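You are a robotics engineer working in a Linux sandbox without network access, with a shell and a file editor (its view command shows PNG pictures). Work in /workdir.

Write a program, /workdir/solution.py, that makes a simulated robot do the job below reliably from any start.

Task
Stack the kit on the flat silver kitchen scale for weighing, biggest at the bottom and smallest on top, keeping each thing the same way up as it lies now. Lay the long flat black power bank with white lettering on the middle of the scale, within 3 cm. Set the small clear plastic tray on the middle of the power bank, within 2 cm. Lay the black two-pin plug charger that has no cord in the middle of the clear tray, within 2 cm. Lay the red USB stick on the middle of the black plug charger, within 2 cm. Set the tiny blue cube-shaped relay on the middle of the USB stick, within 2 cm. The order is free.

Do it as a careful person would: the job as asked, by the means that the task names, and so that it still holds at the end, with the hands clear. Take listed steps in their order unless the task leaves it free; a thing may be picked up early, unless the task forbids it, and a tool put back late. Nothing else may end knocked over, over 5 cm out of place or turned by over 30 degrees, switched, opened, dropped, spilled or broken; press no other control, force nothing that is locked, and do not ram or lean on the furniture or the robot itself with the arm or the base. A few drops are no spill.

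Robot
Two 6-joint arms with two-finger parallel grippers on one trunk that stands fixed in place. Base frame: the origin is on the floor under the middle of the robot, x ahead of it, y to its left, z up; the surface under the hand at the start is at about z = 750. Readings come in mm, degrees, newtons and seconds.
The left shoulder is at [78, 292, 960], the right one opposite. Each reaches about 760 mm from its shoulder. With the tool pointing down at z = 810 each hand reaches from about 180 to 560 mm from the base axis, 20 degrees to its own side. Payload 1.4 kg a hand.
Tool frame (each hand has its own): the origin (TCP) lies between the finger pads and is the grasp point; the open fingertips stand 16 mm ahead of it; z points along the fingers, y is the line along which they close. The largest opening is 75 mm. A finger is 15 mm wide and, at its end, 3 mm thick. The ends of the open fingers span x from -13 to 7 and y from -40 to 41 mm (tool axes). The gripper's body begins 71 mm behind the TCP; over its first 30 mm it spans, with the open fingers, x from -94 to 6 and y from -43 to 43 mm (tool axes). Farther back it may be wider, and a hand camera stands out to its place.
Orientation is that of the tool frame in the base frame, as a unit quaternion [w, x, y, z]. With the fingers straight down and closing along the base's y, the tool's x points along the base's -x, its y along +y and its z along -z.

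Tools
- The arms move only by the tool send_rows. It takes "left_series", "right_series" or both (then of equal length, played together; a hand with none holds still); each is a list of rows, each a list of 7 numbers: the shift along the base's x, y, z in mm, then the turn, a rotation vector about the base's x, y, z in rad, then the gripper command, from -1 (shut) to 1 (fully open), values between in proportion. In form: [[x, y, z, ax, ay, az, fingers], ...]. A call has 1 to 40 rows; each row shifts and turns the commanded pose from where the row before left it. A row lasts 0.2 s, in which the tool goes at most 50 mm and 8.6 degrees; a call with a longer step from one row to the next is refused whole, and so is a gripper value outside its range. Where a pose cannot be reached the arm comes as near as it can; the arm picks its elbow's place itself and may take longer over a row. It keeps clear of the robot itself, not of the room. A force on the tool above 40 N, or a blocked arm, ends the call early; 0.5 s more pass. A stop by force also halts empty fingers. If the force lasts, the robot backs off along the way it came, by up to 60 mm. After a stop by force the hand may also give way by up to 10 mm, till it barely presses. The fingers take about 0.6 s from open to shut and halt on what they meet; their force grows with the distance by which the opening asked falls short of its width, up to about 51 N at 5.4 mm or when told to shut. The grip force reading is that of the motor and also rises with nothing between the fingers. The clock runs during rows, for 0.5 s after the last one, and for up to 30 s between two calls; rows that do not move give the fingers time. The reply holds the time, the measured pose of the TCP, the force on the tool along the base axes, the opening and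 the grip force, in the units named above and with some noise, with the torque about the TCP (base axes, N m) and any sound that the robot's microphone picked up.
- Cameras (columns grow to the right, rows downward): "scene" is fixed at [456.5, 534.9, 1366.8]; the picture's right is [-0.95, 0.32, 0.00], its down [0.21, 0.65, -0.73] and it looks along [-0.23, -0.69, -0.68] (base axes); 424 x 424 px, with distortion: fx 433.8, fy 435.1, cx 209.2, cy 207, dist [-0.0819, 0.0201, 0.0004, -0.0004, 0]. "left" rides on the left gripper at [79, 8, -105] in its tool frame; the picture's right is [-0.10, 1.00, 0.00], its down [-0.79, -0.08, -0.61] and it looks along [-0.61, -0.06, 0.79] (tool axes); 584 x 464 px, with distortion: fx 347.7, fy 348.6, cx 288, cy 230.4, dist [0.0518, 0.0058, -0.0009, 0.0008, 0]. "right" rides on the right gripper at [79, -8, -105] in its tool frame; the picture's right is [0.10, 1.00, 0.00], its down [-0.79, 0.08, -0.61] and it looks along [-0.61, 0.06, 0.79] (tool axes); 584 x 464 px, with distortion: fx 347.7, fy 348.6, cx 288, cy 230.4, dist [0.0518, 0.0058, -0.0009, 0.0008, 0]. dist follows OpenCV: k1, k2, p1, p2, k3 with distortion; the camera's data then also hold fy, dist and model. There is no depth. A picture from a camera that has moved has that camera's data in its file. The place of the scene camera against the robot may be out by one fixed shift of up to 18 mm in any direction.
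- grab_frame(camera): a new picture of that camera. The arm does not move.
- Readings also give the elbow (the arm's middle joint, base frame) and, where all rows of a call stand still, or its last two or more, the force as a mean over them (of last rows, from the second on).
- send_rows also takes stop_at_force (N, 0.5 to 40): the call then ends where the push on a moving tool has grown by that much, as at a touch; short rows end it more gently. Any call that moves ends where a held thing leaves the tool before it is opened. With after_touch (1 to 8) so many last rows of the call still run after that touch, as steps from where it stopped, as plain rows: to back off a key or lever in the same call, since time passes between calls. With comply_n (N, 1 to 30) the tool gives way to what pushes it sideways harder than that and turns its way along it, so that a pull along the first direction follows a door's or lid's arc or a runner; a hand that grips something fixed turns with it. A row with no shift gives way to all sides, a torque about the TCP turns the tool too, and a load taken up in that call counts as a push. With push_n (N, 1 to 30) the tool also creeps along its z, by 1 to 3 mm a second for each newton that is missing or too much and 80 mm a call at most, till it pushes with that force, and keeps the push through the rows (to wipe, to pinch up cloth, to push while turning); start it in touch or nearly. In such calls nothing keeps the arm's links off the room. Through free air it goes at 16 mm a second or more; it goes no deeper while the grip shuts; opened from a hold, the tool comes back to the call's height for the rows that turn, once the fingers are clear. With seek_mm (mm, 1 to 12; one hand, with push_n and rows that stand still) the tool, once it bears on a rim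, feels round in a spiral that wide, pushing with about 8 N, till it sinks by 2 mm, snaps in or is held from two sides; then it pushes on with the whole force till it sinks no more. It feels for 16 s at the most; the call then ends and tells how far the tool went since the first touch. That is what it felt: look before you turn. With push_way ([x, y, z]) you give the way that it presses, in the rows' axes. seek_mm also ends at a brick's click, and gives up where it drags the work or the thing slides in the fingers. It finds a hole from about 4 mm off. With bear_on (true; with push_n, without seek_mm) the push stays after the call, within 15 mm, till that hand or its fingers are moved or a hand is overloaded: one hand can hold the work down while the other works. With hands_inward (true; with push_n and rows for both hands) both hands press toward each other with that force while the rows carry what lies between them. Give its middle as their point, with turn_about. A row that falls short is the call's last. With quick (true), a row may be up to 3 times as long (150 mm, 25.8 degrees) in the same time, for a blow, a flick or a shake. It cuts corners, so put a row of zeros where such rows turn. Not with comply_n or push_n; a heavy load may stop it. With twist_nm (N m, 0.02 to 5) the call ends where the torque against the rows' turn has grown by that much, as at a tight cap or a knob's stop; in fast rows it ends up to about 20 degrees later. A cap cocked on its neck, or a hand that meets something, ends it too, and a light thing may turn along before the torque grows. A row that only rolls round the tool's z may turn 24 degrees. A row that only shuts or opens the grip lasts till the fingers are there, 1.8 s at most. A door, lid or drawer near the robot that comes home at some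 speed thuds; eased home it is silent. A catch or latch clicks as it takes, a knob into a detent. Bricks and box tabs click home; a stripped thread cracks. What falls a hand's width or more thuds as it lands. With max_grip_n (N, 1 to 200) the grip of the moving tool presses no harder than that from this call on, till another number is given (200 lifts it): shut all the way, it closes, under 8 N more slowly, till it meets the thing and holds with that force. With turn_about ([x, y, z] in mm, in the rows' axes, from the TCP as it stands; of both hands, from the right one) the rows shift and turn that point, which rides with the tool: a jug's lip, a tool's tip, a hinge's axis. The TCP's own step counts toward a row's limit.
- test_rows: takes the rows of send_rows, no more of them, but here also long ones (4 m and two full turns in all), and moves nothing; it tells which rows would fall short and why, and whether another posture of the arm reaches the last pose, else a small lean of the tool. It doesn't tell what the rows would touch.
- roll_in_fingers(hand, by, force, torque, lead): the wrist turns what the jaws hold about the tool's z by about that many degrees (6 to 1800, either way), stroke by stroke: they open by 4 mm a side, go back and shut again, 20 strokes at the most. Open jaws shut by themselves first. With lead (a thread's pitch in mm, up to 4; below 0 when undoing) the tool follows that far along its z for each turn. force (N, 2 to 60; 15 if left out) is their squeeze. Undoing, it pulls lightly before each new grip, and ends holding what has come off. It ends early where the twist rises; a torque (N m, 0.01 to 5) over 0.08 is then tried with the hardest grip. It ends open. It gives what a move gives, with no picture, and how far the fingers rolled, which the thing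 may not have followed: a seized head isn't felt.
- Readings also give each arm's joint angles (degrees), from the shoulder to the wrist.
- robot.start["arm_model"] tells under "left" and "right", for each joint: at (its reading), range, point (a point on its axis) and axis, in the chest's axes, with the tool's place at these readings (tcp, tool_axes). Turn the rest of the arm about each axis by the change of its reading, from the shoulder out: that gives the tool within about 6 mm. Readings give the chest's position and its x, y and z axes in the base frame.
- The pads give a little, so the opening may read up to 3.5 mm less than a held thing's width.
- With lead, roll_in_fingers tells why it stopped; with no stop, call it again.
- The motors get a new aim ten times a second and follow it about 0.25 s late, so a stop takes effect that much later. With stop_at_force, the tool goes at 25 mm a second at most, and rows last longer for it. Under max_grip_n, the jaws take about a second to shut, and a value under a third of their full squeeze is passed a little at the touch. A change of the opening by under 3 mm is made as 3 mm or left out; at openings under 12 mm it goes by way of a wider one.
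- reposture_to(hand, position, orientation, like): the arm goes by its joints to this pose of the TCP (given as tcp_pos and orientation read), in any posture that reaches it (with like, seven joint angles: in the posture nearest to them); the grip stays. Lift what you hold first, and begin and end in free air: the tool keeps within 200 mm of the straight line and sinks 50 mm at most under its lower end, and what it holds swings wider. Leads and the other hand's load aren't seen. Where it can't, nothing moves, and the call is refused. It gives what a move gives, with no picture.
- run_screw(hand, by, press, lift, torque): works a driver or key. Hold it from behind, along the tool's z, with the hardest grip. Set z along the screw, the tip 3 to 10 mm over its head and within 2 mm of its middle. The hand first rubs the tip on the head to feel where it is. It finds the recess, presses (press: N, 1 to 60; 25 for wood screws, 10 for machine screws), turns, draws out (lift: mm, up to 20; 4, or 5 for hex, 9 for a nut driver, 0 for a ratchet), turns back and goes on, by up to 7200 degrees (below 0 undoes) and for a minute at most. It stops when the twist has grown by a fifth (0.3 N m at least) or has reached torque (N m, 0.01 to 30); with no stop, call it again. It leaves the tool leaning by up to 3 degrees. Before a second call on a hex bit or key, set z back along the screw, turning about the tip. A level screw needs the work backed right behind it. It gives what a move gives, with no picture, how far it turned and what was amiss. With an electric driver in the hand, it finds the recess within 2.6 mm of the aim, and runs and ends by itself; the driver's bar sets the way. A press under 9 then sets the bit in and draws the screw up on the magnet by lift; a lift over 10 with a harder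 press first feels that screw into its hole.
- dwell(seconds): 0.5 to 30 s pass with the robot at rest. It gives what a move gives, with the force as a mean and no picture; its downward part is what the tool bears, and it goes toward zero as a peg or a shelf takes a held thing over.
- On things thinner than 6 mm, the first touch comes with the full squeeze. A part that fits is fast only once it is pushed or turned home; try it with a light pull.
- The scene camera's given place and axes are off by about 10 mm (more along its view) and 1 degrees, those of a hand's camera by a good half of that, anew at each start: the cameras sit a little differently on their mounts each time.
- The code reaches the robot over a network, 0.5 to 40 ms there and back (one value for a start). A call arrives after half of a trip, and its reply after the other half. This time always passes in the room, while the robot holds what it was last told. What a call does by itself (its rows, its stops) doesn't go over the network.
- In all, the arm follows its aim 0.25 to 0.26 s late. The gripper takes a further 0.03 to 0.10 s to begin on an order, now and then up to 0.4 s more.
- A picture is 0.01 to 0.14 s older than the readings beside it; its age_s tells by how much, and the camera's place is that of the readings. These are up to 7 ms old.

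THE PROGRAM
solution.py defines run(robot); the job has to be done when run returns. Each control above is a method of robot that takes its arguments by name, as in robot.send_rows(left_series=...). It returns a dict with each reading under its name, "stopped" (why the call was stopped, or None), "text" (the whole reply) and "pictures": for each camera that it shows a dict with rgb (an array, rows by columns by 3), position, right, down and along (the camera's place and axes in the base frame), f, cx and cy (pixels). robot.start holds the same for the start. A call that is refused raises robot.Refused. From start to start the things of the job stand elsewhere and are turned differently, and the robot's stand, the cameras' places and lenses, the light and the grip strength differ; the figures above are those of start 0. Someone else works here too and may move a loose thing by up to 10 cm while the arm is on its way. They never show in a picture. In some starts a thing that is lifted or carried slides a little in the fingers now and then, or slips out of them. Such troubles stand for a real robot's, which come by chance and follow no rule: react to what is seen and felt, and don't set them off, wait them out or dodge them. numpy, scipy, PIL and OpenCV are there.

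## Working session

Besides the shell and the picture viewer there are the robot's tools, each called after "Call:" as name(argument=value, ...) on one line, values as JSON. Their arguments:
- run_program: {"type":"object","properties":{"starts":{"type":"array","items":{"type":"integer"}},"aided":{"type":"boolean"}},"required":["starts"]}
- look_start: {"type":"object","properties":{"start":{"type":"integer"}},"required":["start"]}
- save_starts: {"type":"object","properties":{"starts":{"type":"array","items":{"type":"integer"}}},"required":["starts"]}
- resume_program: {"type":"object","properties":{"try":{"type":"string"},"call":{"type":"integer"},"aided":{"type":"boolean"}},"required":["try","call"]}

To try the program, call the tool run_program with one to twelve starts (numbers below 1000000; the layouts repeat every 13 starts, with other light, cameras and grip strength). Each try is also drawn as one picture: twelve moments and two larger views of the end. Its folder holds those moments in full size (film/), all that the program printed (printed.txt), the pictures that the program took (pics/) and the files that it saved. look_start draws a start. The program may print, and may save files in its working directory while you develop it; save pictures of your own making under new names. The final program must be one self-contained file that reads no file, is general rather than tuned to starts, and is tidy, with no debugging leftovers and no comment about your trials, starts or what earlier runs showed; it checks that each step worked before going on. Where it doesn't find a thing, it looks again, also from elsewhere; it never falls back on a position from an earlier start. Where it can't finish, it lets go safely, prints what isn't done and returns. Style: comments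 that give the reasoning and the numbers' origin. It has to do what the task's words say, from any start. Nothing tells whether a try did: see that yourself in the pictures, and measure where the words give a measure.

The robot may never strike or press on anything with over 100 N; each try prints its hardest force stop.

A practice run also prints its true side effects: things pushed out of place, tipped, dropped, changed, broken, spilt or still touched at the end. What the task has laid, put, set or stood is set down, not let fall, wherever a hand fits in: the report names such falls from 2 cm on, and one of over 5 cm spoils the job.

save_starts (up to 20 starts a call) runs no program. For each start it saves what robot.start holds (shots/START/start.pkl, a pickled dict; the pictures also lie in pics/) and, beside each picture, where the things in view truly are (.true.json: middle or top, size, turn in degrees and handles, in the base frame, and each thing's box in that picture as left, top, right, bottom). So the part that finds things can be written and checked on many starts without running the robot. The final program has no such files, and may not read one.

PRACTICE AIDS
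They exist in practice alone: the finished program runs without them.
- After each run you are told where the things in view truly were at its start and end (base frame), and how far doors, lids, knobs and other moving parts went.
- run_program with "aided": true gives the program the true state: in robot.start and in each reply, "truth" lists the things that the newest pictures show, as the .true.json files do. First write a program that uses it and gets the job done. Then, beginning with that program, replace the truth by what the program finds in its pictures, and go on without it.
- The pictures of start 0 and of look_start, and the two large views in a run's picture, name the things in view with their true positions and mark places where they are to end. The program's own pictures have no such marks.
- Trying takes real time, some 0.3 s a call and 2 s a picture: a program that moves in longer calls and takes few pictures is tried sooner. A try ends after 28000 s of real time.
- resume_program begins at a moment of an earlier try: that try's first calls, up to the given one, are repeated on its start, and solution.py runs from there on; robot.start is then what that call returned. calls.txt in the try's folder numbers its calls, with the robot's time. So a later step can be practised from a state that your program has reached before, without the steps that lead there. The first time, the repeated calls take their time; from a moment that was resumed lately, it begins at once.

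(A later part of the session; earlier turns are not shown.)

View /workdir/view/s.png

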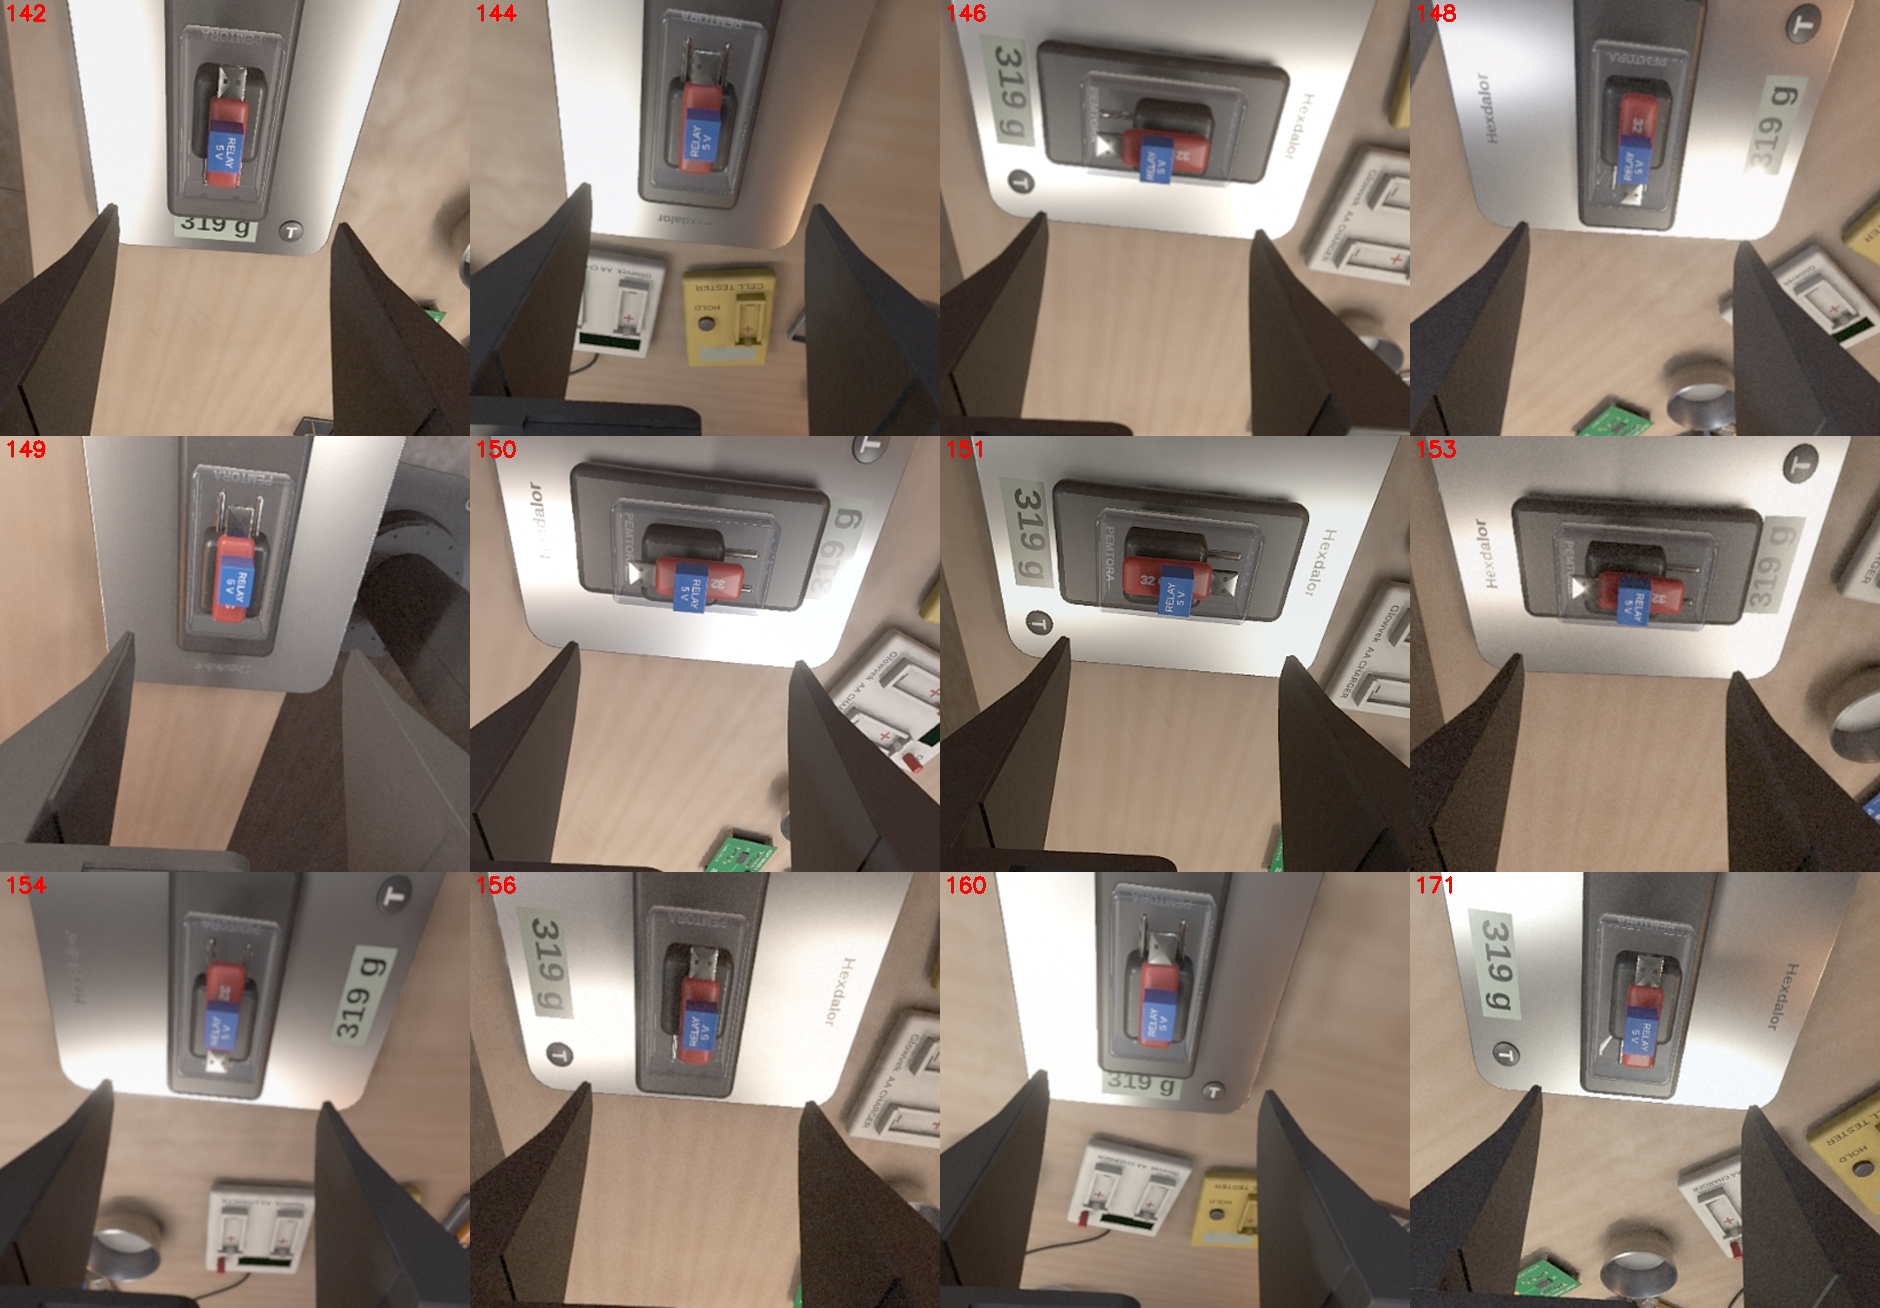

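```bash
cd /workdir && grep -H "Trouble" runs/026_*/printed.txt; for d in runs/026_*; do cmp -s $d/solution.py solution.py && echo -n "same "; done
```

```text
runs/026_start144/printed.txt:Trouble: the left arm stopped: stopped in row 9 (left hand): the held thing left the tool; the commanded pose is now the measured one
runs/026_start146/printed.txt:Trouble: the left arm stopped: stopped in row 40 (left hand): the held thing left the tool; the commanded pose is now the measured one
runs/026_start149/printed.txt:Trouble: the power bank is not where it was
runs/026_start149/printed.txt:Trouble: the right arm stopped: stopped in row 6 (right hand): the held thing left the tool; the commanded pose is now the measured one
runs/026_start149/printed.txt:Trouble: the right arm stopped: stopped in row 6 (right hand): the held thing left the tool; the commanded pose is now the measured one
runs/026_start153/printed.txt:Trouble: the left arm stopped: stopped in row 5 (left hand): the held thing left the tool; the commanded pose is now the measured one
runs/026_start154/printed.txt:Trouble: the clear tray is not where it was
runs/026_start154/printed.txt:Trouble: the left arm stopped: stopped in row 24 (left hand): the held thing left the tool; the commanded pose is now the measured one
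runs/026_start171/printed.txt:Trouble: the relay is not where it was
runs/026_start171/printed.txt:Trouble: the relay is not where it was
same same same same same same same same same same same same 
```

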